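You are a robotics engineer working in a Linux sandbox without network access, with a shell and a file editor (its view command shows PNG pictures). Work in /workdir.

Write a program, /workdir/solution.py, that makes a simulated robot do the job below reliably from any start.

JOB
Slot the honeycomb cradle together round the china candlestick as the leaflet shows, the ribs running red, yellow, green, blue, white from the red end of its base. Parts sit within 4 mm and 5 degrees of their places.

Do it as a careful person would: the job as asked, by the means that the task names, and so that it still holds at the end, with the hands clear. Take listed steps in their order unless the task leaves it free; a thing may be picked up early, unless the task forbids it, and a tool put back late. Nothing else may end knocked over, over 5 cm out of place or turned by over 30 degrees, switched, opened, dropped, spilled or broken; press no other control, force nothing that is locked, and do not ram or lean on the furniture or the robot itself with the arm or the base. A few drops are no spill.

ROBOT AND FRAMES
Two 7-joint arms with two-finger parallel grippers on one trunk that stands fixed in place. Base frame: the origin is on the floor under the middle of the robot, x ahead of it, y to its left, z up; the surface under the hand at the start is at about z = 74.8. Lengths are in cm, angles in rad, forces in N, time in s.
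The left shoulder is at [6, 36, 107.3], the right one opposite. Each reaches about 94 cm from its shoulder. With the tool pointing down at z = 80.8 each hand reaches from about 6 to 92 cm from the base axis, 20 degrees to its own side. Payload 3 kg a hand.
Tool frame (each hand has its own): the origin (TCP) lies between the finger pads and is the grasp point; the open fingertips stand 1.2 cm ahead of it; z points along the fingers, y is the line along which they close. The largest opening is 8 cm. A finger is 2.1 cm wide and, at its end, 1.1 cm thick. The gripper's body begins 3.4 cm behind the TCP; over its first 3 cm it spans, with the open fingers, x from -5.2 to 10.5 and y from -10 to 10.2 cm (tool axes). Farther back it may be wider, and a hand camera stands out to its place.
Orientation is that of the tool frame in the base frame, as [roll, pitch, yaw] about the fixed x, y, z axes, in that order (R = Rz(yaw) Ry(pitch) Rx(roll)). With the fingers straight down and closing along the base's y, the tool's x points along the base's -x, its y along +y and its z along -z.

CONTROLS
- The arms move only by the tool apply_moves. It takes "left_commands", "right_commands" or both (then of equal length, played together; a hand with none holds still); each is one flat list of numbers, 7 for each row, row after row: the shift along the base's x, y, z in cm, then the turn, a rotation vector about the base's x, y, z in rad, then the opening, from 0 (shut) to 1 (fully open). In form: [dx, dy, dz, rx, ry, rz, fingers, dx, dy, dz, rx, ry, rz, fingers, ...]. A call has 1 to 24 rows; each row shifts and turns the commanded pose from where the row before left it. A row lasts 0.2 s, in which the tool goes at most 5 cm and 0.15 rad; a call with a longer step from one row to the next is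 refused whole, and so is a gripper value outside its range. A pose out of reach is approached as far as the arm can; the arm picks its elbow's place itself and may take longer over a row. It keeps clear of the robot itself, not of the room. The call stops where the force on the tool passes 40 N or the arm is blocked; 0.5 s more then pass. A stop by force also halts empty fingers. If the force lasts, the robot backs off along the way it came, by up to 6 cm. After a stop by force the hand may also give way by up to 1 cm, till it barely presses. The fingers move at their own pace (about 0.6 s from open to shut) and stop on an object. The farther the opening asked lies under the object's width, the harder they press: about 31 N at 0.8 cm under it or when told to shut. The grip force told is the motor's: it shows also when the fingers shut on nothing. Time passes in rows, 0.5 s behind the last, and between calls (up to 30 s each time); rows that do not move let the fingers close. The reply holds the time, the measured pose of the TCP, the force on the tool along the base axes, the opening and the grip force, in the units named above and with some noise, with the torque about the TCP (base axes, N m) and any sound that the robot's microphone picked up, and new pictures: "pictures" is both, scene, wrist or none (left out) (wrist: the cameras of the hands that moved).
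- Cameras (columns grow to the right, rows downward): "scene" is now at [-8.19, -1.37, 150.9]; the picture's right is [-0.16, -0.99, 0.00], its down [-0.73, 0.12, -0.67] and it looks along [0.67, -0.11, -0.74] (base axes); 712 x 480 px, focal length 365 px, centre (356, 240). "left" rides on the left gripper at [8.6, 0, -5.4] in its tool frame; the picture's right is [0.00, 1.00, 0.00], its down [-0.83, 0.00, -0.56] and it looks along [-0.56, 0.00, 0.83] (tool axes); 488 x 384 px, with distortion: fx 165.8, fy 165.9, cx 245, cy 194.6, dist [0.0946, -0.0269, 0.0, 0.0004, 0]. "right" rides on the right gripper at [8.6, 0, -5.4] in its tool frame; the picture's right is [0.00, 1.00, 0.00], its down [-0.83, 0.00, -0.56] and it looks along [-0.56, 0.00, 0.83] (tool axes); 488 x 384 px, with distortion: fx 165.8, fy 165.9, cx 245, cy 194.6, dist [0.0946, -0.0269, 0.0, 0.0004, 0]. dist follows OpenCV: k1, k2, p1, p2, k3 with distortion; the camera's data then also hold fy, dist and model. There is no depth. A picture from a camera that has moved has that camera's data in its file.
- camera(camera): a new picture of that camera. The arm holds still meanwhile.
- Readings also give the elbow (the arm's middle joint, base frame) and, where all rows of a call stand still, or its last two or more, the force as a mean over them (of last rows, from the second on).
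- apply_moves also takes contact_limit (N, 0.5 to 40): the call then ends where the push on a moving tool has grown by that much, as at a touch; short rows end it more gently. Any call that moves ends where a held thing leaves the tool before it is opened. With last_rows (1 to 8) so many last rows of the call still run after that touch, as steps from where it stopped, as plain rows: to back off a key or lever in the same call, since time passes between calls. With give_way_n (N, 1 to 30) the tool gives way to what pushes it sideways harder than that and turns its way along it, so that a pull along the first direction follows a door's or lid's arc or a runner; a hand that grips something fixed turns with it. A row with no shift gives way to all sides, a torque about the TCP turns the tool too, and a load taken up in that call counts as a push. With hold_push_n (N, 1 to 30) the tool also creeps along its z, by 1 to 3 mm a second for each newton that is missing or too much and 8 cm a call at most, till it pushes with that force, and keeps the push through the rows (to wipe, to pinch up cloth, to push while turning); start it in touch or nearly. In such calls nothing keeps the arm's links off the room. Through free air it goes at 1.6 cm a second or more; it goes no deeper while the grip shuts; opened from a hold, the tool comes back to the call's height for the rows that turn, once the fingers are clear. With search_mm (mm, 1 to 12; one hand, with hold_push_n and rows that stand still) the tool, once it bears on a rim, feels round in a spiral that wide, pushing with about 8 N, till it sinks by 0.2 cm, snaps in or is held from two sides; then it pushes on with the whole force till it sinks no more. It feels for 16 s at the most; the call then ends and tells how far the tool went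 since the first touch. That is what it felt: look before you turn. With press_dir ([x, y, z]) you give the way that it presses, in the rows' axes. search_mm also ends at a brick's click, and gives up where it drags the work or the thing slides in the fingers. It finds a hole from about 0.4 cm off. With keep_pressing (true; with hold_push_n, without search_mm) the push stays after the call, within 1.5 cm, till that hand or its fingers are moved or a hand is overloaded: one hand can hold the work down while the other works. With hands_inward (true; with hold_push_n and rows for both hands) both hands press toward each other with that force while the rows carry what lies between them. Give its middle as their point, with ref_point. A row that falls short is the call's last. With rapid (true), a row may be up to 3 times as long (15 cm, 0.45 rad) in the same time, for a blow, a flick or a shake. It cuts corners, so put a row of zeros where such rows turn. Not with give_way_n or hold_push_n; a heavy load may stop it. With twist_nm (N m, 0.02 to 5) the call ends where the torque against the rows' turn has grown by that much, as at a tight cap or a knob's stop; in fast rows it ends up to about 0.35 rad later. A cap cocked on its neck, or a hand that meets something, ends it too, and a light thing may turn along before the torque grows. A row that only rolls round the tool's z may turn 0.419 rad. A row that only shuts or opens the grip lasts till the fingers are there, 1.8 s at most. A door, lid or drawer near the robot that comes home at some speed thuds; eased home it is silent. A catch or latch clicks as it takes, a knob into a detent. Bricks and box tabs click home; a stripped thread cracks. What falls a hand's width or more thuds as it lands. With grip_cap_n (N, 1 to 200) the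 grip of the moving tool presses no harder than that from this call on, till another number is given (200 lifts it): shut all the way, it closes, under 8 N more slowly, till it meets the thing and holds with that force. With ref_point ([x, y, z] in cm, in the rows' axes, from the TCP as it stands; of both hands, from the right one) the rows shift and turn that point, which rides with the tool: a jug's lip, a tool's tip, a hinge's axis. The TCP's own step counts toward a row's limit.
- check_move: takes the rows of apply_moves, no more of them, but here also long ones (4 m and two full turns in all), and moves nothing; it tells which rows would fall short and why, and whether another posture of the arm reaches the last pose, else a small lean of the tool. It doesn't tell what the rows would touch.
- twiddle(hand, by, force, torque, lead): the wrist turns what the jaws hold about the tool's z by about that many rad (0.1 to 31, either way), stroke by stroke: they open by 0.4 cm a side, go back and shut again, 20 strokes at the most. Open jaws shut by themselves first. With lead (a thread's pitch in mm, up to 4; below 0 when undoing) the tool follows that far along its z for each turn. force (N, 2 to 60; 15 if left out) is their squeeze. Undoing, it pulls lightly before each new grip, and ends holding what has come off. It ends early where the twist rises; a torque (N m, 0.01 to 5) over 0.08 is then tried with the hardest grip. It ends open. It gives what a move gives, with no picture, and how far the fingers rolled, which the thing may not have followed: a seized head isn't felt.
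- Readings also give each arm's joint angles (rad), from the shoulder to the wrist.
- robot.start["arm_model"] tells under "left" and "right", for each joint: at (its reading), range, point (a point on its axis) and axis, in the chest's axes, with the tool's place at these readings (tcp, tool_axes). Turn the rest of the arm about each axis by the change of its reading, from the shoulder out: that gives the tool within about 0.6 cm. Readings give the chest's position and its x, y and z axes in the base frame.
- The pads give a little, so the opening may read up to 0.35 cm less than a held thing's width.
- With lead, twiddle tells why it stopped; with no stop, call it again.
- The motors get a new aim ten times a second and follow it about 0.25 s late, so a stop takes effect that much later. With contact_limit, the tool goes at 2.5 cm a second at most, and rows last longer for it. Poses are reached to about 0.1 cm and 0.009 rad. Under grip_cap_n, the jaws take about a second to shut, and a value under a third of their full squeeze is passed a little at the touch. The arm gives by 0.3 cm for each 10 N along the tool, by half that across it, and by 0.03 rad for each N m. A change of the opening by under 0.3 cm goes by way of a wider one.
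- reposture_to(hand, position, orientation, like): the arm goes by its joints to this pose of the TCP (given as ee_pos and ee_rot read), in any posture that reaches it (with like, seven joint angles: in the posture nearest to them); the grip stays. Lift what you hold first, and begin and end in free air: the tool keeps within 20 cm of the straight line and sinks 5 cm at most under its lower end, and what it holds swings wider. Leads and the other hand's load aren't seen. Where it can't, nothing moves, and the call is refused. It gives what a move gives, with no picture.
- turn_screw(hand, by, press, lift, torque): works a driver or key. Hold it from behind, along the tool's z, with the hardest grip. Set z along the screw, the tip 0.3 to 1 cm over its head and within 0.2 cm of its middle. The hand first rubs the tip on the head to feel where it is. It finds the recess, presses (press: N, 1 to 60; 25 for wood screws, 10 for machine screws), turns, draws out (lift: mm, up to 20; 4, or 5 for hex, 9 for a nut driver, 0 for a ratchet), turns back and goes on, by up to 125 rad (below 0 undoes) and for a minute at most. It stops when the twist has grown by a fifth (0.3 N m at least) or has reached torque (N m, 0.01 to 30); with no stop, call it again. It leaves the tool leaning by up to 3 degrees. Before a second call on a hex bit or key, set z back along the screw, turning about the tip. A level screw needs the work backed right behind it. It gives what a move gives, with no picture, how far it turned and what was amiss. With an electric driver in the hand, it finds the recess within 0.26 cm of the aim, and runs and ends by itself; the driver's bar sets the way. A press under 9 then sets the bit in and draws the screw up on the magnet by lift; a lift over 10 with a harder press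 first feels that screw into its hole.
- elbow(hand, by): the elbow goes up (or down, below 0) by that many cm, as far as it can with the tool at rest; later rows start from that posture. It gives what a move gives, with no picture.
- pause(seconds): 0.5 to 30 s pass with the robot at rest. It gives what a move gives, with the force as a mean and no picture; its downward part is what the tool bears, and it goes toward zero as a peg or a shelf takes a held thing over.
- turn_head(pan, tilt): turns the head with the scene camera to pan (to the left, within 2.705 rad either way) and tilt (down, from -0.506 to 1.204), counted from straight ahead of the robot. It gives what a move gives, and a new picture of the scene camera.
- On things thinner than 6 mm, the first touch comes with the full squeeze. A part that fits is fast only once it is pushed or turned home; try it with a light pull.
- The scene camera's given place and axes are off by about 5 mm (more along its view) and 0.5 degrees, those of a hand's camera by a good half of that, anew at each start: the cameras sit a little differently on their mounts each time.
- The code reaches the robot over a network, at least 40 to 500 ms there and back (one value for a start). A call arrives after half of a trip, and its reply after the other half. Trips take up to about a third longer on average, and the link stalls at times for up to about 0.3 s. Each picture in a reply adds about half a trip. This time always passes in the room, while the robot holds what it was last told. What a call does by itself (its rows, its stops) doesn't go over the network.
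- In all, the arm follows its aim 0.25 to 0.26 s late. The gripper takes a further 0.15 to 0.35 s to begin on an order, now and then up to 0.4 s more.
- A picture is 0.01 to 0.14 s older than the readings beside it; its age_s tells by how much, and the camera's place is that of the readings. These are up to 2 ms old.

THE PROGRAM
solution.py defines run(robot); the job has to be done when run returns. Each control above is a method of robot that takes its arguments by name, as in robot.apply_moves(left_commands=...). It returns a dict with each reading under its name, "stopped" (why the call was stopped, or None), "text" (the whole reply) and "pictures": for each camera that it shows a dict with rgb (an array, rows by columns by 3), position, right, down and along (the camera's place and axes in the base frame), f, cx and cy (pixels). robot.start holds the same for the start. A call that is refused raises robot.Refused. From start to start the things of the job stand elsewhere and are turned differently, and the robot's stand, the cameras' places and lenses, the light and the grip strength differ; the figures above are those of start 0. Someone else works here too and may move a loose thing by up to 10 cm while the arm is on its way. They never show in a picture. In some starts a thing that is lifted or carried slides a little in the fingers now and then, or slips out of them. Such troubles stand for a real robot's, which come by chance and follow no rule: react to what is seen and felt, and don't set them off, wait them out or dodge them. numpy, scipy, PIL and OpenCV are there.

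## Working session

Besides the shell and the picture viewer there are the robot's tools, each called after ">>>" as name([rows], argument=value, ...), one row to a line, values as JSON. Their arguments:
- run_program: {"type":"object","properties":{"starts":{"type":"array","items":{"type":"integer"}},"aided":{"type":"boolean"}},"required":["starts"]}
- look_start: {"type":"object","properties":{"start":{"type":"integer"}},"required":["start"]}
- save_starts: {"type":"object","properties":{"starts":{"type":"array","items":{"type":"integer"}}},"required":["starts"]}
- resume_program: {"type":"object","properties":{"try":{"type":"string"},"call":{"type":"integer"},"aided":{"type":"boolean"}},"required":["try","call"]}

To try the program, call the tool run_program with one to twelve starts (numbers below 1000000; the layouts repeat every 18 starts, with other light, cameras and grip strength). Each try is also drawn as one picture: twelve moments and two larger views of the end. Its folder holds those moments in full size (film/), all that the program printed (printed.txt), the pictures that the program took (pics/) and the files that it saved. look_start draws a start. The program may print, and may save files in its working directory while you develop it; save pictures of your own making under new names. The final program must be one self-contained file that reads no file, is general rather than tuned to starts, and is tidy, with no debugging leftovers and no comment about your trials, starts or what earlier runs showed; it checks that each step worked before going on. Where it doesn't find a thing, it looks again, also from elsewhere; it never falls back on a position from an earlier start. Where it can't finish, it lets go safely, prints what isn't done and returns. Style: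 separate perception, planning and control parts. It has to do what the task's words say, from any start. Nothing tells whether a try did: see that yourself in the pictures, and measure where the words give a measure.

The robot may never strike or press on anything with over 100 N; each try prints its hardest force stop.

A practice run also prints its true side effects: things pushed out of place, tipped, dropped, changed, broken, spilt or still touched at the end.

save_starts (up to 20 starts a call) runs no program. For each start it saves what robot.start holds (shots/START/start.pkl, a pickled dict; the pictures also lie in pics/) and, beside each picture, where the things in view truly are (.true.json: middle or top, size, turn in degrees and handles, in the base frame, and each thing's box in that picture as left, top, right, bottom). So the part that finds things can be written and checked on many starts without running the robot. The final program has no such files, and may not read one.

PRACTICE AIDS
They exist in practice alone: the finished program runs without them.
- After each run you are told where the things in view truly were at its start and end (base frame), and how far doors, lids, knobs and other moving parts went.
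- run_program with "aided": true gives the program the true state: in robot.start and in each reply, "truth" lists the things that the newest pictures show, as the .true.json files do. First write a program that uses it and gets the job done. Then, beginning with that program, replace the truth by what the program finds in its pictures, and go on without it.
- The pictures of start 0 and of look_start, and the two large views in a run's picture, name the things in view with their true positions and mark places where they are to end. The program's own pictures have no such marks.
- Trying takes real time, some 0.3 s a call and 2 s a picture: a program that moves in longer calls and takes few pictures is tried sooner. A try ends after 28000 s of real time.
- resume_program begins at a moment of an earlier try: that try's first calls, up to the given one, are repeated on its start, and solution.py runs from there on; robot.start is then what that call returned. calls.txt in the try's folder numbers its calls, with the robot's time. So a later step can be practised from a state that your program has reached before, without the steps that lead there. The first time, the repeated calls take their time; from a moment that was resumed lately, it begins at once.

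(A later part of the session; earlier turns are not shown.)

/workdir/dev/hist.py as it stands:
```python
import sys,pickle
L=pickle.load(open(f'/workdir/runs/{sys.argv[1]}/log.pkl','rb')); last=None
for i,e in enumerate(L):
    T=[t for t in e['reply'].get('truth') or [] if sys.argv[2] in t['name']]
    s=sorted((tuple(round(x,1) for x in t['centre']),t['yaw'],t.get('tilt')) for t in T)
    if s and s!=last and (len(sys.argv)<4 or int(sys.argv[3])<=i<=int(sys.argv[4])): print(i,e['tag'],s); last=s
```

>>> run_program(starts=[37,38,39,40,41,42,43,44,45,46,47,48], aided=true)

```text
start 37: the program ran to its end; ended at 979 s after 555 calls; force stops 0; side effects: none; picture: runs/013_start37/film.png
truly, at the start (base frame, cm): slotted side wall middle [85.5, 11.5, 79.4], turned -90.0 degrees; slotted top rail middle [79.3, 11.5, 76.6], turned -90.0 degrees; slotted side wall middle [88.6, 11.5, 79.4], turned -90.0 degrees; slotted top rail middle [82.4, 11.5, 76.6], turned -90.0 degrees; red-taped lower rib middle [66.5, 10.7, 77.3], turned 0.0 degrees; yellow-taped lower rib middle [66.5, 20.6, 77.3], turned 0.0 degrees; green-taped lower rib middle [66.5, 7.4, 77.3], turned 0.0 degrees; blue-taped lower rib middle [66.5, 17.3, 77.3], turned 0.0 degrees; white-taped lower rib middle [66.5, 14.0, 77.3], turned 0.0 degrees; red-taped upper rib middle [66.5, -39.7, 77.4], turned 0.0 degrees; yellow-taped upper rib middle [66.5, -49.6, 77.4], turned 0.0 degrees; green-taped upper rib middle [66.5, -43.0, 77.4], turned 0.0 degrees; blue-taped upper rib middle [66.5, -36.4, 77.4], turned 0.0 degrees; white-taped upper rib middle [66.5, -46.3, 77.4], turned 0.0 degrees; china candlestick middle [81.5, -41.7, 78.3], turned -9.0 degrees; cradle base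 middle [68.3, -14.5, 76.3], turned -90.0 degrees
truly, at the end (base frame, cm): slotted side wall middle [63.4, -14.4, 80.9], turned -90.0 degrees; slotted top rail middle [65.7, -14.4, 86.1], turned -90.0 degrees; slotted side wall middle [73.4, -14.4, 80.9], turned -90.0 degrees; slotted top rail middle [71.3, -14.5, 86.1], turned -90.0 degrees; red-taped lower rib middle [68.4, -5.4, 78.8], turned 0.0 degrees; yellow-taped lower rib middle [68.5, -9.9, 78.8], turned 0.0 degrees; green-taped lower rib middle [68.5, -14.4, 78.8], turned 0.0 degrees; blue-taped lower rib middle [68.4, -18.9, 78.8], turned 0.0 degrees; white-taped lower rib middle [68.5, -23.4, 78.8], turned 0.0 degrees; red-taped upper rib middle [68.5, -5.4, 83.9], turned 0.0 degrees; yellow-taped upper rib middle [68.5, -10.0, 83.9], turned 0.0 degrees; green-taped upper rib middle [68.5, -14.5, 83.9], turned 0.0 degrees; blue-taped upper rib middle [68.5, -19.0, 83.9], turned 0.0 degrees; white-taped upper rib middle [68.5, -23.4, 83.9], turned 0.0 degrees; china candlestick middle [68.5, -14.6, 81.2], turned -2.0 degrees
[('correct', 'candlestick')] ['The cradle stands round the candlestick.\n'] 555 calls 269 s cpu

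start 38: the program ran to its end; ended at 1166 s after 646 calls; force stops 0; side effects: none; picture: runs/013_start38/film.png
truly, at the start (base frame, cm): slotted side wall middle [80.6, 16.5, 79.4], turned -90.0 degrees; slotted top rail middle [74.4, 16.5, 76.6], turned -90.0 degrees; slotted side wall middle [83.7, 16.5, 79.4], turned -90.0 degrees; slotted top rail middle [77.5, 16.5, 76.6], turned -90.0 degrees; red-taped lower rib middle [61.5, 15.7, 77.3], turned 0.0 degrees; yellow-taped lower rib middle [61.5, 25.6, 77.3], turned 0.0 degrees; green-taped lower rib middle [61.5, 12.4, 77.3], turned 0.0 degrees; blue-taped lower rib middle [61.5, 22.3, 77.3], turned 0.0 degrees; white-taped lower rib middle [61.5, 19.0, 77.3], turned 0.0 degrees; red-taped upper rib middle [61.5, -34.7, 77.4], turned 0.0 degrees; yellow-taped upper rib middle [61.5, -44.6, 77.4], turned 0.0 degrees; green-taped upper rib middle [61.5, -38.0, 77.4], turned 0.0 degrees; blue-taped upper rib middle [61.5, -31.4, 77.4], turned 0.0 degrees; white-taped upper rib middle [61.5, -41.3, 77.4], turned 0.0 degrees; china candlestick middle [76.5, -36.7, 78.3], turned -9.0 degrees; cradle base middle [63.3, -9.5, 76.3], turned -90.0 degrees
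truly, at the end (base frame, cm): slotted side wall middle [58.4, -9.4, 80.9], turned -90.0 degrees; slotted top rail middle [60.6, -9.4, 86.1], turned -90.0 degrees; slotted side wall middle [68.4, -9.4, 80.9], turned -90.0 degrees; slotted top rail middle [66.1, -9.3, 86.1], turned -90.0 degrees; red-taped lower rib middle [63.3, -0.4, 78.8], turned 0.0 degrees; yellow-taped lower rib middle [63.4, -4.9, 78.8], turned 0.0 degrees; green-taped lower rib middle [63.4, -9.4, 78.8], turned 0.0 degrees; blue-taped lower rib middle [63.4, -13.9, 78.8], turned -180.0 degrees; white-taped lower rib middle [63.4, -18.4, 78.8], turned -180.0 degrees; red-taped upper rib middle [63.3, -0.3, 83.9], turned 0.0 degrees; yellow-taped upper rib middle [63.3, -4.9, 83.9], turned 0.0 degrees; green-taped upper rib middle [63.4, -9.4, 83.9], turned 0.0 degrees; blue-taped upper rib middle [63.4, -13.8, 83.9], turned 0.0 degrees; white-taped upper rib middle [63.4, -18.3, 83.9], turned 0.0 degrees; china candlestick middle [63.3, -9.6, 81.2], turned -14.0 degrees
[('correct', 'candlestick'), ('pick_up', 'blue upper rib'), ('search', 'top rail'), ('deliver', 'top rail')] ['The cradle stands round the candlestick.\n'] 646 calls 309 s cpu

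start 39: the program ran to its end; ended at 887 s after 540 calls; force stops 0; side effects: none; picture: runs/013_start39/film.png
truly, at the start (base frame, cm): slotted side wall middle [75.5, 26.5, 79.4], turned -90.0 degrees; slotted top rail middle [74.5, 0.7, 75.8], turned 74.0 degrees; slotted side wall middle [78.6, 26.5, 79.4], turned -90.0 degrees; slotted top rail middle [60.9, 39.9, 75.8], turned -174.0 degrees; red-taped lower rib middle [56.5, 25.7, 77.3], turned 0.0 degrees; yellow-taped lower rib middle [56.5, 35.6, 77.3], turned 0.0 degrees; green-taped lower rib middle [56.5, 22.4, 77.3], turned 0.0 degrees; blue-taped lower rib middle [56.5, 32.3, 77.3], turned 0.0 degrees; white-taped lower rib middle [56.5, 29.0, 77.3], turned 0.0 degrees; red-taped upper rib middle [56.5, -24.7, 77.4], turned 0.0 degrees; yellow-taped upper rib middle [56.5, -34.6, 77.4], turned 0.0 degrees; green-taped upper rib middle [56.5, -28.0, 77.4], turned 0.0 degrees; blue-taped upper rib middle [56.5, -21.4, 77.4], turned 0.0 degrees; white-taped upper rib middle [56.5, -31.3, 77.4], turned 0.0 degrees; china candlestick middle [71.5, -26.7, 78.3], turned -9.0 degrees; cradle base middle [58.3, 0.5, 76.3], turned -90.0 degrees
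truly, at the end (base frame, cm): slotted side wall middle [53.4, 0.5, 80.9], turned -90.0 degrees; slotted top rail middle [61.2, 0.5, 86.1], turned 90.0 degrees; slotted side wall middle [63.4, 0.5, 80.9], turned -90.0 degrees; slotted top rail middle [55.6, 0.5, 86.1], turned -89.0 degrees; red-taped lower rib middle [58.4, 9.5, 78.8], turned 0.0 degrees; yellow-taped lower rib middle [58.4, 5.0, 78.8], turned 0.0 degrees; green-taped lower rib middle [58.4, 0.5, 78.8], turned 0.0 degrees; blue-taped lower rib middle [58.4, -4.0, 78.8], turned -180.0 degrees; white-taped lower rib middle [58.4, -8.5, 78.8], turned -180.0 degrees; red-taped upper rib middle [58.3, 9.5, 83.9], turned 0.0 degrees; yellow-taped upper rib middle [58.4, 5.0, 83.9], turned 0.0 degrees; green-taped upper rib middle [58.4, 0.5, 83.9], turned 0.0 degrees; blue-taped upper rib middle [58.4, -4.0, 83.9], turned 0.0 degrees; white-taped upper rib middle [58.5, -8.5, 83.9], turned 0.0 degrees; china candlestick middle [58.4, 0.4, 81.2], turned -174.0 degrees
[] ['The cradle stands round the candlestick.\n'] 540 calls 327 s cpu

start 40: the program ran to its end; ended at 939 s after 546 calls; force stops 0; side effects: none; picture: runs/013_start40/film.png
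truly, at the start (base frame, cm): slotted side wall middle [85.5, 21.5, 79.4], turned -90.0 degrees; slotted top rail middle [79.3, 21.5, 76.6], turned -90.0 degrees; slotted side wall middle [88.6, 21.5, 79.4], turned -90.0 degrees; slotted top rail middle [82.4, 21.5, 76.6], turned -90.0 degrees; red-taped lower rib middle [66.5, 20.7, 77.3], turned 0.0 degrees; yellow-taped lower rib middle [66.5, 30.6, 77.3], turned 0.0 degrees; green-taped lower rib middle [66.5, 17.4, 77.3], turned 0.0 degrees; blue-taped lower rib middle [66.5, 27.3, 77.3], turned 0.0 degrees; white-taped lower rib middle [66.5, 24.0, 77.3], turned 0.0 degrees; red-taped upper rib middle [66.5, -29.7, 77.4], turned 0.0 degrees; yellow-taped upper rib middle [66.5, -39.6, 77.4], turned 0.0 degrees; green-taped upper rib middle [66.5, -33.0, 77.4], turned 0.0 degrees; blue-taped upper rib middle [66.5, -26.4, 77.4], turned 0.0 degrees; white-taped upper rib middle [66.5, -36.3, 77.4], turned 0.0 degrees; china candlestick middle [81.5, -31.7, 78.3], turned -9.0 degrees; cradle base middle [68.3, -4.5, 76.3], turned -90.0 degrees
truly, at the end (base frame, cm): slotted side wall middle [63.4, -4.4, 80.9], turned -90.0 degrees; slotted top rail middle [65.5, -4.4, 86.1], turned -90.0 degrees; slotted side wall middle [73.4, -4.4, 80.9], turned -90.0 degrees; slotted top rail middle [71.1, -4.5, 86.1], turned -90.0 degrees; red-taped lower rib middle [68.4, 4.6, 78.8], turned 0.0 degrees; yellow-taped lower rib middle [68.4, 0.1, 78.8], turned 0.0 degrees; green-taped lower rib middle [68.4, -4.4, 78.8], turned 0.0 degrees; blue-taped lower rib middle [68.4, -8.9, 78.8], turned 0.0 degrees; white-taped lower rib middle [68.4, -13.4, 78.8], turned 0.0 degrees; red-taped upper rib middle [68.4, 4.6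, 83.9], turned 0.0 degrees; yellow-taped upper rib middle [68.3, 0.1, 83.9], turned 0.0 degrees; green-taped upper rib middle [68.3, -4.4, 83.9], turned 0.0 degrees; blue-taped upper rib middle [68.4, -9.0, 83.9], turned 0.0 degrees; white-taped upper rib middle [68.3, -13.4, 83.9], turned 0.0 degrees; china candlestick middle [68.4, -4.6, 81.2], turned -147.0 degrees
[('correct', 'candlestick')] ['The cradle stands round the candlestick.\n'] 546 calls 287 s cpu

start 41: the program ran to its end; ended at 1008 s after 550 calls; force stops 0; side effects: none; picture: runs/013_start41/film.png
truly, at the start (base frame, cm): slotted side wall middle [75.5, 16.5, 79.4], turned -90.0 degrees; slotted top rail middle [69.3, 16.5, 76.6], turned -90.0 degrees; slotted side wall middle [78.6, 16.5, 79.4], turned -90.0 degrees; slotted top rail middle [72.4, 16.5, 76.6], turned -90.0 degrees; red-taped lower rib middle [56.5, 15.7, 77.3], turned 0.0 degrees; yellow-taped lower rib middle [56.5, 25.6, 77.3], turned 0.0 degrees; green-taped lower rib middle [56.5, 12.4, 77.3], turned 0.0 degrees; blue-taped lower rib middle [56.5, 22.3, 77.3], turned 0.0 degrees; white-taped lower rib middle [56.5, 19.0, 77.3], turned 0.0 degrees; red-taped upper rib middle [56.5, -34.7, 77.4], turned 0.0 degrees; yellow-taped upper rib middle [56.5, -44.6, 77.4], turned 0.0 degrees; green-taped upper rib middle [56.5, -38.0, 77.4], turned 0.0 degrees; blue-taped upper rib middle [56.5, -31.4, 77.4], turned 0.0 degrees; white-taped upper rib middle [56.5, -41.3, 77.4], turned 0.0 degrees; china candlestick middle [71.5, -36.7, 78.3], turned -9.0 degrees; cradle base middle [58.3, -9.5, 76.3], turned -90.0 degrees
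truly, at the end (base frame, cm): slotted side wall middle [53.3, -9.4, 80.9], turned -90.0 degrees; slotted top rail middle [55.5, -9.4, 86.1], turned -90.0 degrees; slotted side wall middle [63.3, -9.4, 80.9], turned -90.0 degrees; slotted top rail middle [61.1, -9.3, 86.1], turned -90.0 degrees; red-taped lower rib middle [58.3, -0.4, 78.8], turned 0.0 degrees; yellow-taped lower rib middle [58.3, -4.9, 78.8], turned 0.0 degrees; green-taped lower rib middle [58.4, -9.4, 78.8], turned -180.0 degrees; blue-taped lower rib middle [58.4, -13.9, 78.8], turned -180.0 degrees; white-taped lower rib middle [58.4, -18.4, 78.8], turned 180.0 degrees; red-taped upper rib middle [58.3, -0.4, 83.9], turned 0.0 degrees; yellow-taped upper rib middle [58.3, -4.9, 83.9], turned 0.0 degrees; green-taped upper rib middle [58.4, -9.4, 83.9], turned 0.0 degrees; blue-taped upper rib middle [58.3, -13.9, 83.9], turned 0.0 degrees; white-taped upper rib middle [58.3, -18.4, 83.9], turned 0.0 degrees; china candlestick middle [58.3, -9.6, 81.2], turned -166.0 degrees
[('correct', 'candlestick')] ['The cradle stands round the candlestick.\n'] 550 calls 325 s cpu

start 42: the program ran to its end; ended at 955 s after 576 calls; force stops 0; side effects: none; picture: runs/013_start42/film.png
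truly, at the start (base frame, cm): slotted side wall middle [80.5, 26.5, 79.4], turned -90.0 degrees; slotted top rail middle [74.3, 26.5, 76.6], turned -90.0 degrees; slotted side wall middle [83.6, 26.5, 79.4], turned -90.0 degrees; slotted top rail middle [78.8, -0.1, 75.8], turned -91.0 degrees; red-taped lower rib middle [61.5, 25.7, 77.3], turned 0.0 degrees; yellow-taped lower rib middle [61.5, 35.6, 77.3], turned 0.0 degrees; green-taped lower rib middle [61.5, 22.4, 77.3], turned 0.0 degrees; blue-taped lower rib middle [61.5, 32.3, 77.3], turned 0.0 degrees; white-taped lower rib middle [61.5, 29.0, 77.3], turned 0.0 degrees; red-taped upper rib middle [61.5, -24.7, 77.4], turned 0.0 degrees; yellow-taped upper rib middle [61.5, -34.6, 77.4], turned 0.0 degrees; green-taped upper rib middle [61.5, -28.0, 77.4], turned 0.0 degrees; blue-taped upper rib middle [61.5, -21.4, 77.4], turned 0.0 degrees; white-taped upper rib middle [61.5, -31.3, 77.4], turned 0.0 degrees; china candlestick middle [76.5, -26.7, 78.3], turned -9.0 degrees; cradle base middle [63.3, 0.5, 76.3], turned -90.0 degrees
truly, at the end (base frame, cm): slotted side wall middle [58.4, 0.5, 80.9], turned -90.0 degrees; slotted top rail middle [66.2, 0.5, 86.1], turned -90.0 degrees; slotted side wall middle [68.4, 0.5, 80.9], turned -90.0 degrees; slotted top rail middle [60.6, 0.6, 86.1], turned 90.0 degrees; red-taped lower rib middle [63.4, 9.6, 78.8], turned 0.0 degrees; yellow-taped lower rib middle [63.4, 5.1, 78.8], turned 0.0 degrees; green-taped lower rib middle [63.4, 0.6, 78.8], turned 0.0 degrees; blue-taped lower rib middle [63.4, -3.9, 78.8], turned 180.0 degrees; white-taped lower rib middle [63.4, -8.4, 78.8], turned 180.0 degrees; red-taped upper rib middle [63.4, 9.5,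 83.9], turned 0.0 degrees; yellow-taped upper rib middle [63.4, 5.0, 83.9], turned 0.0 degrees; green-taped upper rib middle [63.4, 0.6, 83.9], turned 0.0 degrees; blue-taped upper rib middle [63.4, -4.0, 83.9], turned 0.0 degrees; white-taped upper rib middle [63.4, -8.4, 83.9], turned 0.0 degrees; china candlestick middle [63.4, 0.3, 81.2], turned -174.0 degrees
[] ['The cradle stands round the candlestick.\n'] 576 calls 318 s cpu

start 43: the program ran to its end; ended at 933 s after 550 calls; force stops 0; side effects: none; picture: runs/013_start43/film.png
truly, at the start (base frame, cm): slotted side wall middle [85.5, 16.5, 79.4], turned -90.0 degrees; slotted top rail middle [79.3, 16.5, 76.6], turned -90.0 degrees; slotted side wall middle [88.6, 16.5, 79.4], turned -90.0 degrees; slotted top rail middle [82.4, 16.5, 76.6], turned -90.0 degrees; red-taped lower rib middle [66.5, 15.7, 77.3], turned 0.0 degrees; yellow-taped lower rib middle [66.5, 25.6, 77.3], turned 0.0 degrees; green-taped lower rib middle [66.5, 12.4, 77.3], turned 0.0 degrees; blue-taped lower rib middle [66.5, 22.3, 77.3], turned 0.0 degrees; white-taped lower rib middle [66.5, 19.0, 77.3], turned 0.0 degrees; red-taped upper rib middle [66.5, -34.7, 77.4], turned 0.0 degrees; yellow-taped upper rib middle [66.5, -44.6, 77.4], turned 0.0 degrees; green-taped upper rib middle [66.5, -38.0, 77.4], turned 0.0 degrees; blue-taped upper rib middle [66.5, -31.4, 77.4], turned 0.0 degrees; white-taped upper rib middle [66.5, -41.3, 77.4], turned 0.0 degrees; china candlestick middle [81.5, -36.7, 78.3], turned -9.0 degrees; cradle base middle [68.3, -9.5, 76.3], turned -90.0 degrees
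truly, at the end (base frame, cm): slotted side wall middle [63.4, -9.4, 80.9], turned -90.0 degrees; slotted top rail middle [65.7, -9.4, 86.1], turned -90.0 degrees; slotted side wall middle [73.4, -9.4, 80.9], turned -90.0 degrees; slotted top rail middle [71.3, -9.4, 86.1], turned -90.0 degrees; red-taped lower rib middle [68.4, -0.4, 78.8], turned 0.0 degrees; yellow-taped lower rib middle [68.4, -4.9, 78.8], turned 0.0 degrees; green-taped lower rib middle [68.4, -9.4, 78.8], turned 0.0 degrees; blue-taped lower rib middle [68.4, -13.9, 78.8], turned 0.0 degrees; white-taped lower rib middle [68.4, -18.4, 78.8], turned 0.0 degrees; red-taped upper rib middle [68.5, -0.4, 83.9], turned 0.0 degrees; yellow-taped upper rib middle [68.5, -4.9, 83.9], turned 0.0 degrees; green-taped upper rib middle [68.5, -9.4, 83.9], turned 0.0 degrees; blue-taped upper rib middle [68.5, -13.9, 83.9], turned 0.0 degrees; white-taped upper rib middle [68.5, -18.4, 83.9], turned 0.0 degrees; china candlestick middle [68.4, -9.6, 81.2], turned -179.0 degrees
[('correct', 'candlestick')] ['The cradle stands round the candlestick.\n'] 550 calls 281 s cpu

start 44: the program ran to its end; ended at 1011 s after 555 calls; force stops 0; side effects: none; picture: runs/013_start44/film.png
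truly, at the start (base frame, cm): slotted side wall middle [75.5, 16.5, 79.4], turned -90.0 degrees; slotted top rail middle [77.7, -15.3, 75.8], turned 84.0 degrees; slotted side wall middle [78.6, 16.5, 79.4], turned -90.0 degrees; slotted top rail middle [72.4, 16.5, 76.6], turned -90.0 degrees; red-taped lower rib middle [56.5, 15.7, 77.3], turned 0.0 degrees; yellow-taped lower rib middle [56.5, 25.6, 77.3], turned 0.0 degrees; green-taped lower rib middle [56.5, 12.4, 77.3], turned 0.0 degrees; blue-taped lower rib middle [56.5, 22.3, 77.3], turned 0.0 degrees; white-taped lower rib middle [56.5, 19.0, 77.3], turned 0.0 degrees; red-taped upper rib middle [56.5, -34.7, 77.4], turned 0.0 degrees; yellow-taped upper rib middle [56.5, -44.6, 77.4], turned 0.0 degrees; green-taped upper rib middle [56.5, -38.0, 77.4], turned 0.0 degrees; blue-taped upper rib middle [56.5, -31.4, 77.4], turned 0.0 degrees; white-taped upper rib middle [56.5, -41.3, 77.4], turned 0.0 degrees; china candlestick middle [71.5, -36.7, 78.3], turned -9.0 degrees; cradle base middle [58.3, -9.5, 76.3], turned -90.0 degrees
truly, at the end (base frame, cm): slotted side wall middle [53.3, -9.5, 80.9], turned -90.0 degrees; slotted top rail middle [61.1, -9.6, 86.1], turned 90.0 degrees; slotted side wall middle [63.3, -9.6, 80.9], turned -90.0 degrees; slotted top rail middle [55.5, -9.5, 86.1], turned -90.0 degrees; red-taped lower rib middle [58.3, -0.5, 78.8], turned 0.0 degrees; yellow-taped lower rib middle [58.3, -5.0, 78.8], turned 0.0 degrees; green-taped lower rib middle [58.3, -9.5, 78.8], turned 180.0 degrees; blue-taped lower rib middle [58.4, -14.0, 78.8], turned 180.0 degrees; white-taped lower rib middle [58.4, -18.5, 78.8], turned 180.0 degrees; red-taped upper rib middle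 [58.3, -0.6, 83.9], turned 0.0 degrees; yellow-taped upper rib middle [58.3, -5.1, 83.9], turned 0.0 degrees; green-taped upper rib middle [58.3, -9.6, 83.9], turned 0.0 degrees; blue-taped upper rib middle [58.3, -14.1, 83.9], turned 0.0 degrees; white-taped upper rib middle [58.3, -18.6, 83.9], turned 0.0 degrees; china candlestick middle [58.3, -9.7, 81.2], turned -176.0 degrees
[('correct', 'candlestick')] ['The cradle stands round the candlestick.\n'] 555 calls 307 s cpu

start 45: the program ran to its end; ended at 995 s after 550 calls; force stops 0; side effects: none; picture: runs/013_start45/film.png
truly, at the start (base frame, cm): slotted side wall middle [85.5, 16.5, 79.4], turned -90.0 degrees; slotted top rail middle [79.3, 16.5, 76.6], turned -90.0 degrees; slotted side wall middle [88.6, 16.5, 79.4], turned -90.0 degrees; slotted top rail middle [82.4, 16.5, 76.6], turned -90.0 degrees; red-taped lower rib middle [66.5, 15.7, 77.3], turned 0.0 degrees; yellow-taped lower rib middle [66.5, 25.6, 77.3], turned 0.0 degrees; green-taped lower rib middle [66.5, 12.4, 77.3], turned 0.0 degrees; blue-taped lower rib middle [66.5, 22.3, 77.3], turned 0.0 degrees; white-taped lower rib middle [66.5, 19.0, 77.3], turned 0.0 degrees; red-taped upper rib middle [66.5, -34.7, 77.4], turned 0.0 degrees; yellow-taped upper rib middle [66.5, -44.6, 77.4], turned 0.0 degrees; green-taped upper rib middle [66.5, -38.0, 77.4], turned 0.0 degrees; blue-taped upper rib middle [66.5, -31.4, 77.4], turned 0.0 degrees; white-taped upper rib middle [66.5, -41.3, 77.4], turned 0.0 degrees; china candlestick middle [81.5, -36.7, 78.3], turned -9.0 degrees; cradle base middle [68.3, -9.5, 76.3], turned -90.0 degrees
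truly, at the end (base frame, cm): slotted side wall middle [63.4, -9.4, 80.9], turned -90.0 degrees; slotted top rail middle [65.6, -9.4, 86.1], turned -90.0 degrees; slotted side wall middle [73.4, -9.4, 80.9], turned -90.0 degrees; slotted top rail middle [71.2, -9.4, 86.1], turned -90.0 degrees; red-taped lower rib middle [68.4, -0.4, 78.8], turned 0.0 degrees; yellow-taped lower rib middle [68.4, -4.9, 78.8], turned 0.0 degrees; green-taped lower rib middle [68.4, -9.4, 78.8], turned 0.0 degrees; blue-taped lower rib middle [68.3, -13.9, 78.8], turned 0.0 degrees; white-taped lower rib middle [68.3, -18.4, 78.8], turned 0.0 degrees; red-taped upper rib middle [68.3, -0.4, 83.9], turned 0.0 degrees; yellow-taped upper rib middle [68.4, -4.9, 83.9], turned 0.0 degrees; green-taped upper rib middle [68.4, -9.4, 83.9], turned 0.0 degrees; blue-taped upper rib middle [68.4, -13.9, 83.9], turned 0.0 degrees; white-taped upper rib middle [68.4, -18.4, 83.9], turned 0.0 degrees; china candlestick middle [68.4, -9.6, 81.2], turned -2.0 degrees
[('correct', 'candlestick')] ['The cradle stands round the candlestick.\n'] 550 calls 269 s cpu

start 46: the program ran to its end; ended at 1013 s after 560 calls; force stops 0; side effects: none; picture: runs/013_start46/film.png
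truly, at the start (base frame, cm): slotted side wall middle [80.5, 26.5, 79.4], turned -90.0 degrees; slotted top rail middle [74.3, 26.5, 76.6], turned -90.0 degrees; slotted side wall middle [83.6, 26.5, 79.4], turned -90.0 degrees; slotted top rail middle [77.4, 26.5, 76.6], turned -90.0 degrees; red-taped lower rib middle [61.5, 25.7, 77.3], turned 0.0 degrees; yellow-taped lower rib middle [61.5, 35.6, 77.3], turned 0.0 degrees; green-taped lower rib middle [61.5, 22.4, 77.3], turned 0.0 degrees; blue-taped lower rib middle [61.5, 32.3, 77.3], turned 0.0 degrees; white-taped lower rib middle [61.5, 29.0, 77.3], turned 0.0 degrees; red-taped upper rib middle [61.5, -24.7, 77.4], turned 0.0 degrees; yellow-taped upper rib middle [61.5, -34.6, 77.4], turned 0.0 degrees; green-taped upper rib middle [61.5, -28.0, 77.4], turned 0.0 degrees; blue-taped upper rib middle [61.5, -21.4, 77.4], turned 0.0 degrees; white-taped upper rib middle [61.5, -31.3, 77.4], turned 0.0 degrees; china candlestick middle [76.5, -26.7, 78.3], turned -9.0 degrees; cradle base middle [63.3, 0.5, 76.3], turned -90.0 degrees
truly, at the end (base frame, cm): slotted side wall middle [58.4, 0.5, 80.9], turned -90.0 degrees; slotted top rail middle [60.5, 0.5, 86.1], turned -90.0 degrees; slotted side wall middle [68.4, 0.5, 80.9], turned -90.0 degrees; slotted top rail middle [66.2, 0.4, 86.1], turned -90.0 degrees; red-taped lower rib middle [63.4, 9.5, 78.8], turned -180.0 degrees; yellow-taped lower rib middle [63.4, 5.0, 78.8], turned 0.0 degrees; green-taped lower rib middle [63.4, 0.5, 78.8], turned 0.0 degrees; blue-taped lower rib middle [63.4, -4.0, 78.8], turned -180.0 degrees; white-taped lower rib middle [63.5, -8.5, 78.8], turned -180.0 degrees; red-taped upper rib middle [63.3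, 9.5, 83.9], turned 0.0 degrees; yellow-taped upper rib middle [63.3, 5.0, 83.9], turned 0.0 degrees; green-taped upper rib middle [63.4, 0.4, 83.9], turned 0.0 degrees; blue-taped upper rib middle [63.4, -4.1, 83.9], turned 0.0 degrees; white-taped upper rib middle [63.4, -8.5, 83.9], turned 0.0 degrees; china candlestick middle [63.4, 0.3, 81.2], turned -16.0 degrees
[('correct', 'candlestick')] ['The cradle stands round the candlestick.\n'] 560 calls 312 s cpu

start 47: the program ran to its end; ended at 1150 s after 623 calls; force stops 0; side effects: none; picture: runs/013_start47/film.png
truly, at the start (base frame, cm): slotted side wall middle [60.6, 26.5, 79.4], turned -90.0 degrees; slotted top rail middle [54.4, 26.5, 76.6], turned -90.0 degrees; slotted side wall middle [63.7, 26.5, 79.4], turned -90.0 degrees; slotted top rail middle [77.9, 22.5, 75.8], turned 91.0 degrees; red-taped lower rib middle [41.5, 25.7, 77.3], turned 0.0 degrees; yellow-taped lower rib middle [41.5, 35.6, 77.3], turned 0.0 degrees; green-taped lower rib middle [41.5, 22.4, 77.3], turned 0.0 degrees; blue-taped lower rib middle [41.5, 32.3, 77.3], turned 0.0 degrees; white-taped lower rib middle [41.5, 29.0, 77.3], turned 0.0 degrees; red-taped upper rib middle [41.5, -24.7, 77.4], turned 0.0 degrees; yellow-taped upper rib middle [41.5, -34.6, 77.4], turned 0.0 degrees; green-taped upper rib middle [41.5, -28.0, 77.4], turned 0.0 degrees; blue-taped upper rib middle [41.5, -21.4, 77.4], turned 0.0 degrees; white-taped upper rib middle [41.5, -31.3, 77.4], turned 0.0 degrees; china candlestick middle [56.5, -26.7, 78.3], turned -9.0 degrees; leaflet middle [75.4, -16.8, 87.3], turned -84.0 degrees
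truly, at the end (base frame, cm): slotted side wall middle [38.4, 0.4, 80.9], turned -90.0 degrees; slotted top rail middle [40.5, 0.3, 86.1], turned -90.0 degrees; slotted side wall middle [48.4, 0.3, 80.9], turned -90.0 degrees; slotted top rail middle [46.1, 0.3, 86.1], turned 90.0 degrees; red-taped lower rib middle [43.4, 9.4, 78.8], turned 0.0 degrees; yellow-taped lower rib middle [43.4, 4.9, 78.8], turned 0.0 degrees; green-taped lower rib middle [43.4, 0.4, 78.8], turned 0.0 degrees; blue-taped lower rib middle [43.4, -4.1, 78.8], turned 0.0 degrees; white-taped lower rib middle [43.4, -8.6, 78.8], turned 0.0 degrees; red-taped upper rib middle [43.3, 9.3, 83.9], turned 0.0 degrees; yellow-taped upper rib middle [43.3, 4.8, 83.9], turned 0.0 degrees; green-taped upper rib middle [43.3, 0.3, 83.9], turned 0.0 degrees; blue-taped upper rib middle [43.3, -4.2, 83.9], turned 0.0 degrees; white-taped upper rib middle [43.3, -8.7, 83.9], turned 0.0 degrees; china candlestick middle [43.4, 0.2, 81.2], turned -2.0 degrees
[('correct', 'candlestick')] ['The cradle stands round the candlestick.\n'] 623 calls 372 s cpu

start 48: the program ran to its end; ended at 1166 s after 674 calls; force stops 0; side effects: none; picture: runs/013_start48/film.png
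truly, at the start (base frame, cm): slotted side wall middle [85.5, 16.5, 79.4], turned -90.0 degrees; slotted top rail middle [79.3, 16.5, 76.6], turned -90.0 degrees; slotted side wall middle [88.6, 16.5, 79.4], turned -90.0 degrees; slotted top rail middle [82.4, 16.5, 76.6], turned -90.0 degrees; red-taped lower rib middle [66.5, 15.7, 77.3], turned 0.0 degrees; yellow-taped lower rib middle [66.5, 25.6, 77.3], turned 0.0 degrees; green-taped lower rib middle [66.5, 12.4, 77.3], turned 0.0 degrees; blue-taped lower rib middle [66.5, 22.3, 77.3], turned 0.0 degrees; white-taped lower rib middle [66.5, 19.0, 77.3], turned 0.0 degrees; red-taped upper rib middle [66.5, -34.7, 77.4], turned 0.0 degrees; yellow-taped upper rib middle [66.5, -44.6, 77.4], turned 0.0 degrees; green-taped upper rib middle [66.5, -38.0, 77.4], turned 0.0 degrees; blue-taped upper rib middle [66.5, -31.4, 77.4], turned 0.0 degrees; white-taped upper rib middle [66.5, -41.3, 77.4], turned 0.0 degrees; china candlestick middle [81.5, -36.7, 78.3], turned -9.0 degrees; cradle base middle [68.3, -9.5, 76.3], turned -90.0 degrees
truly, at the end (base frame, cm): slotted side wall middle [65.6, -9.8, 80.9], turned -90.0 degrees; slotted top rail middle [67.7, -14.3, 86.1], turned -90.0 degrees; slotted side wall middle [75.5, -9.5, 80.9], turned -90.0 degrees; slotted top rail middle [73.3, -9.6, 86.1], turned -90.0 degrees; red-taped lower rib middle [70.5, -0.7, 78.8], turned 1.0 degrees; yellow-taped lower rib middle [70.6, -5.2, 78.8], turned 1.0 degrees; green-taped lower rib middle [70.6, -9.7, 78.8], turned 1.0 degrees; blue-taped lower rib middle [70.5, -14.2, 78.8], turned 1.0 degrees; white-taped lower rib middle [70.5, -18.7, 78.8], turned 1.0 degrees; red-taped upper rib middle [70.5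, -0.7, 83.9], turned 1.0 degrees; yellow-taped upper rib middle [70.5, -5.2, 83.9], turned 1.0 degrees; green-taped upper rib middle [70.5, -9.7, 83.9], turned 1.0 degrees; blue-taped upper rib middle [70.5, -14.2, 83.9], turned 1.0 degrees; white-taped upper rib middle [70.5, -18.7, 83.9], turned 1.0 degrees; china candlestick middle [70.5, -9.9, 81.2], turned -177.0 degrees
[('search', 'candlestick'), ('correct', 'candlestick'), ('correct', 'top rail'), ('reseat', 'top rail')] ['The cradle stands round the candlestick.\n'] 674 calls 298 s cpu
```

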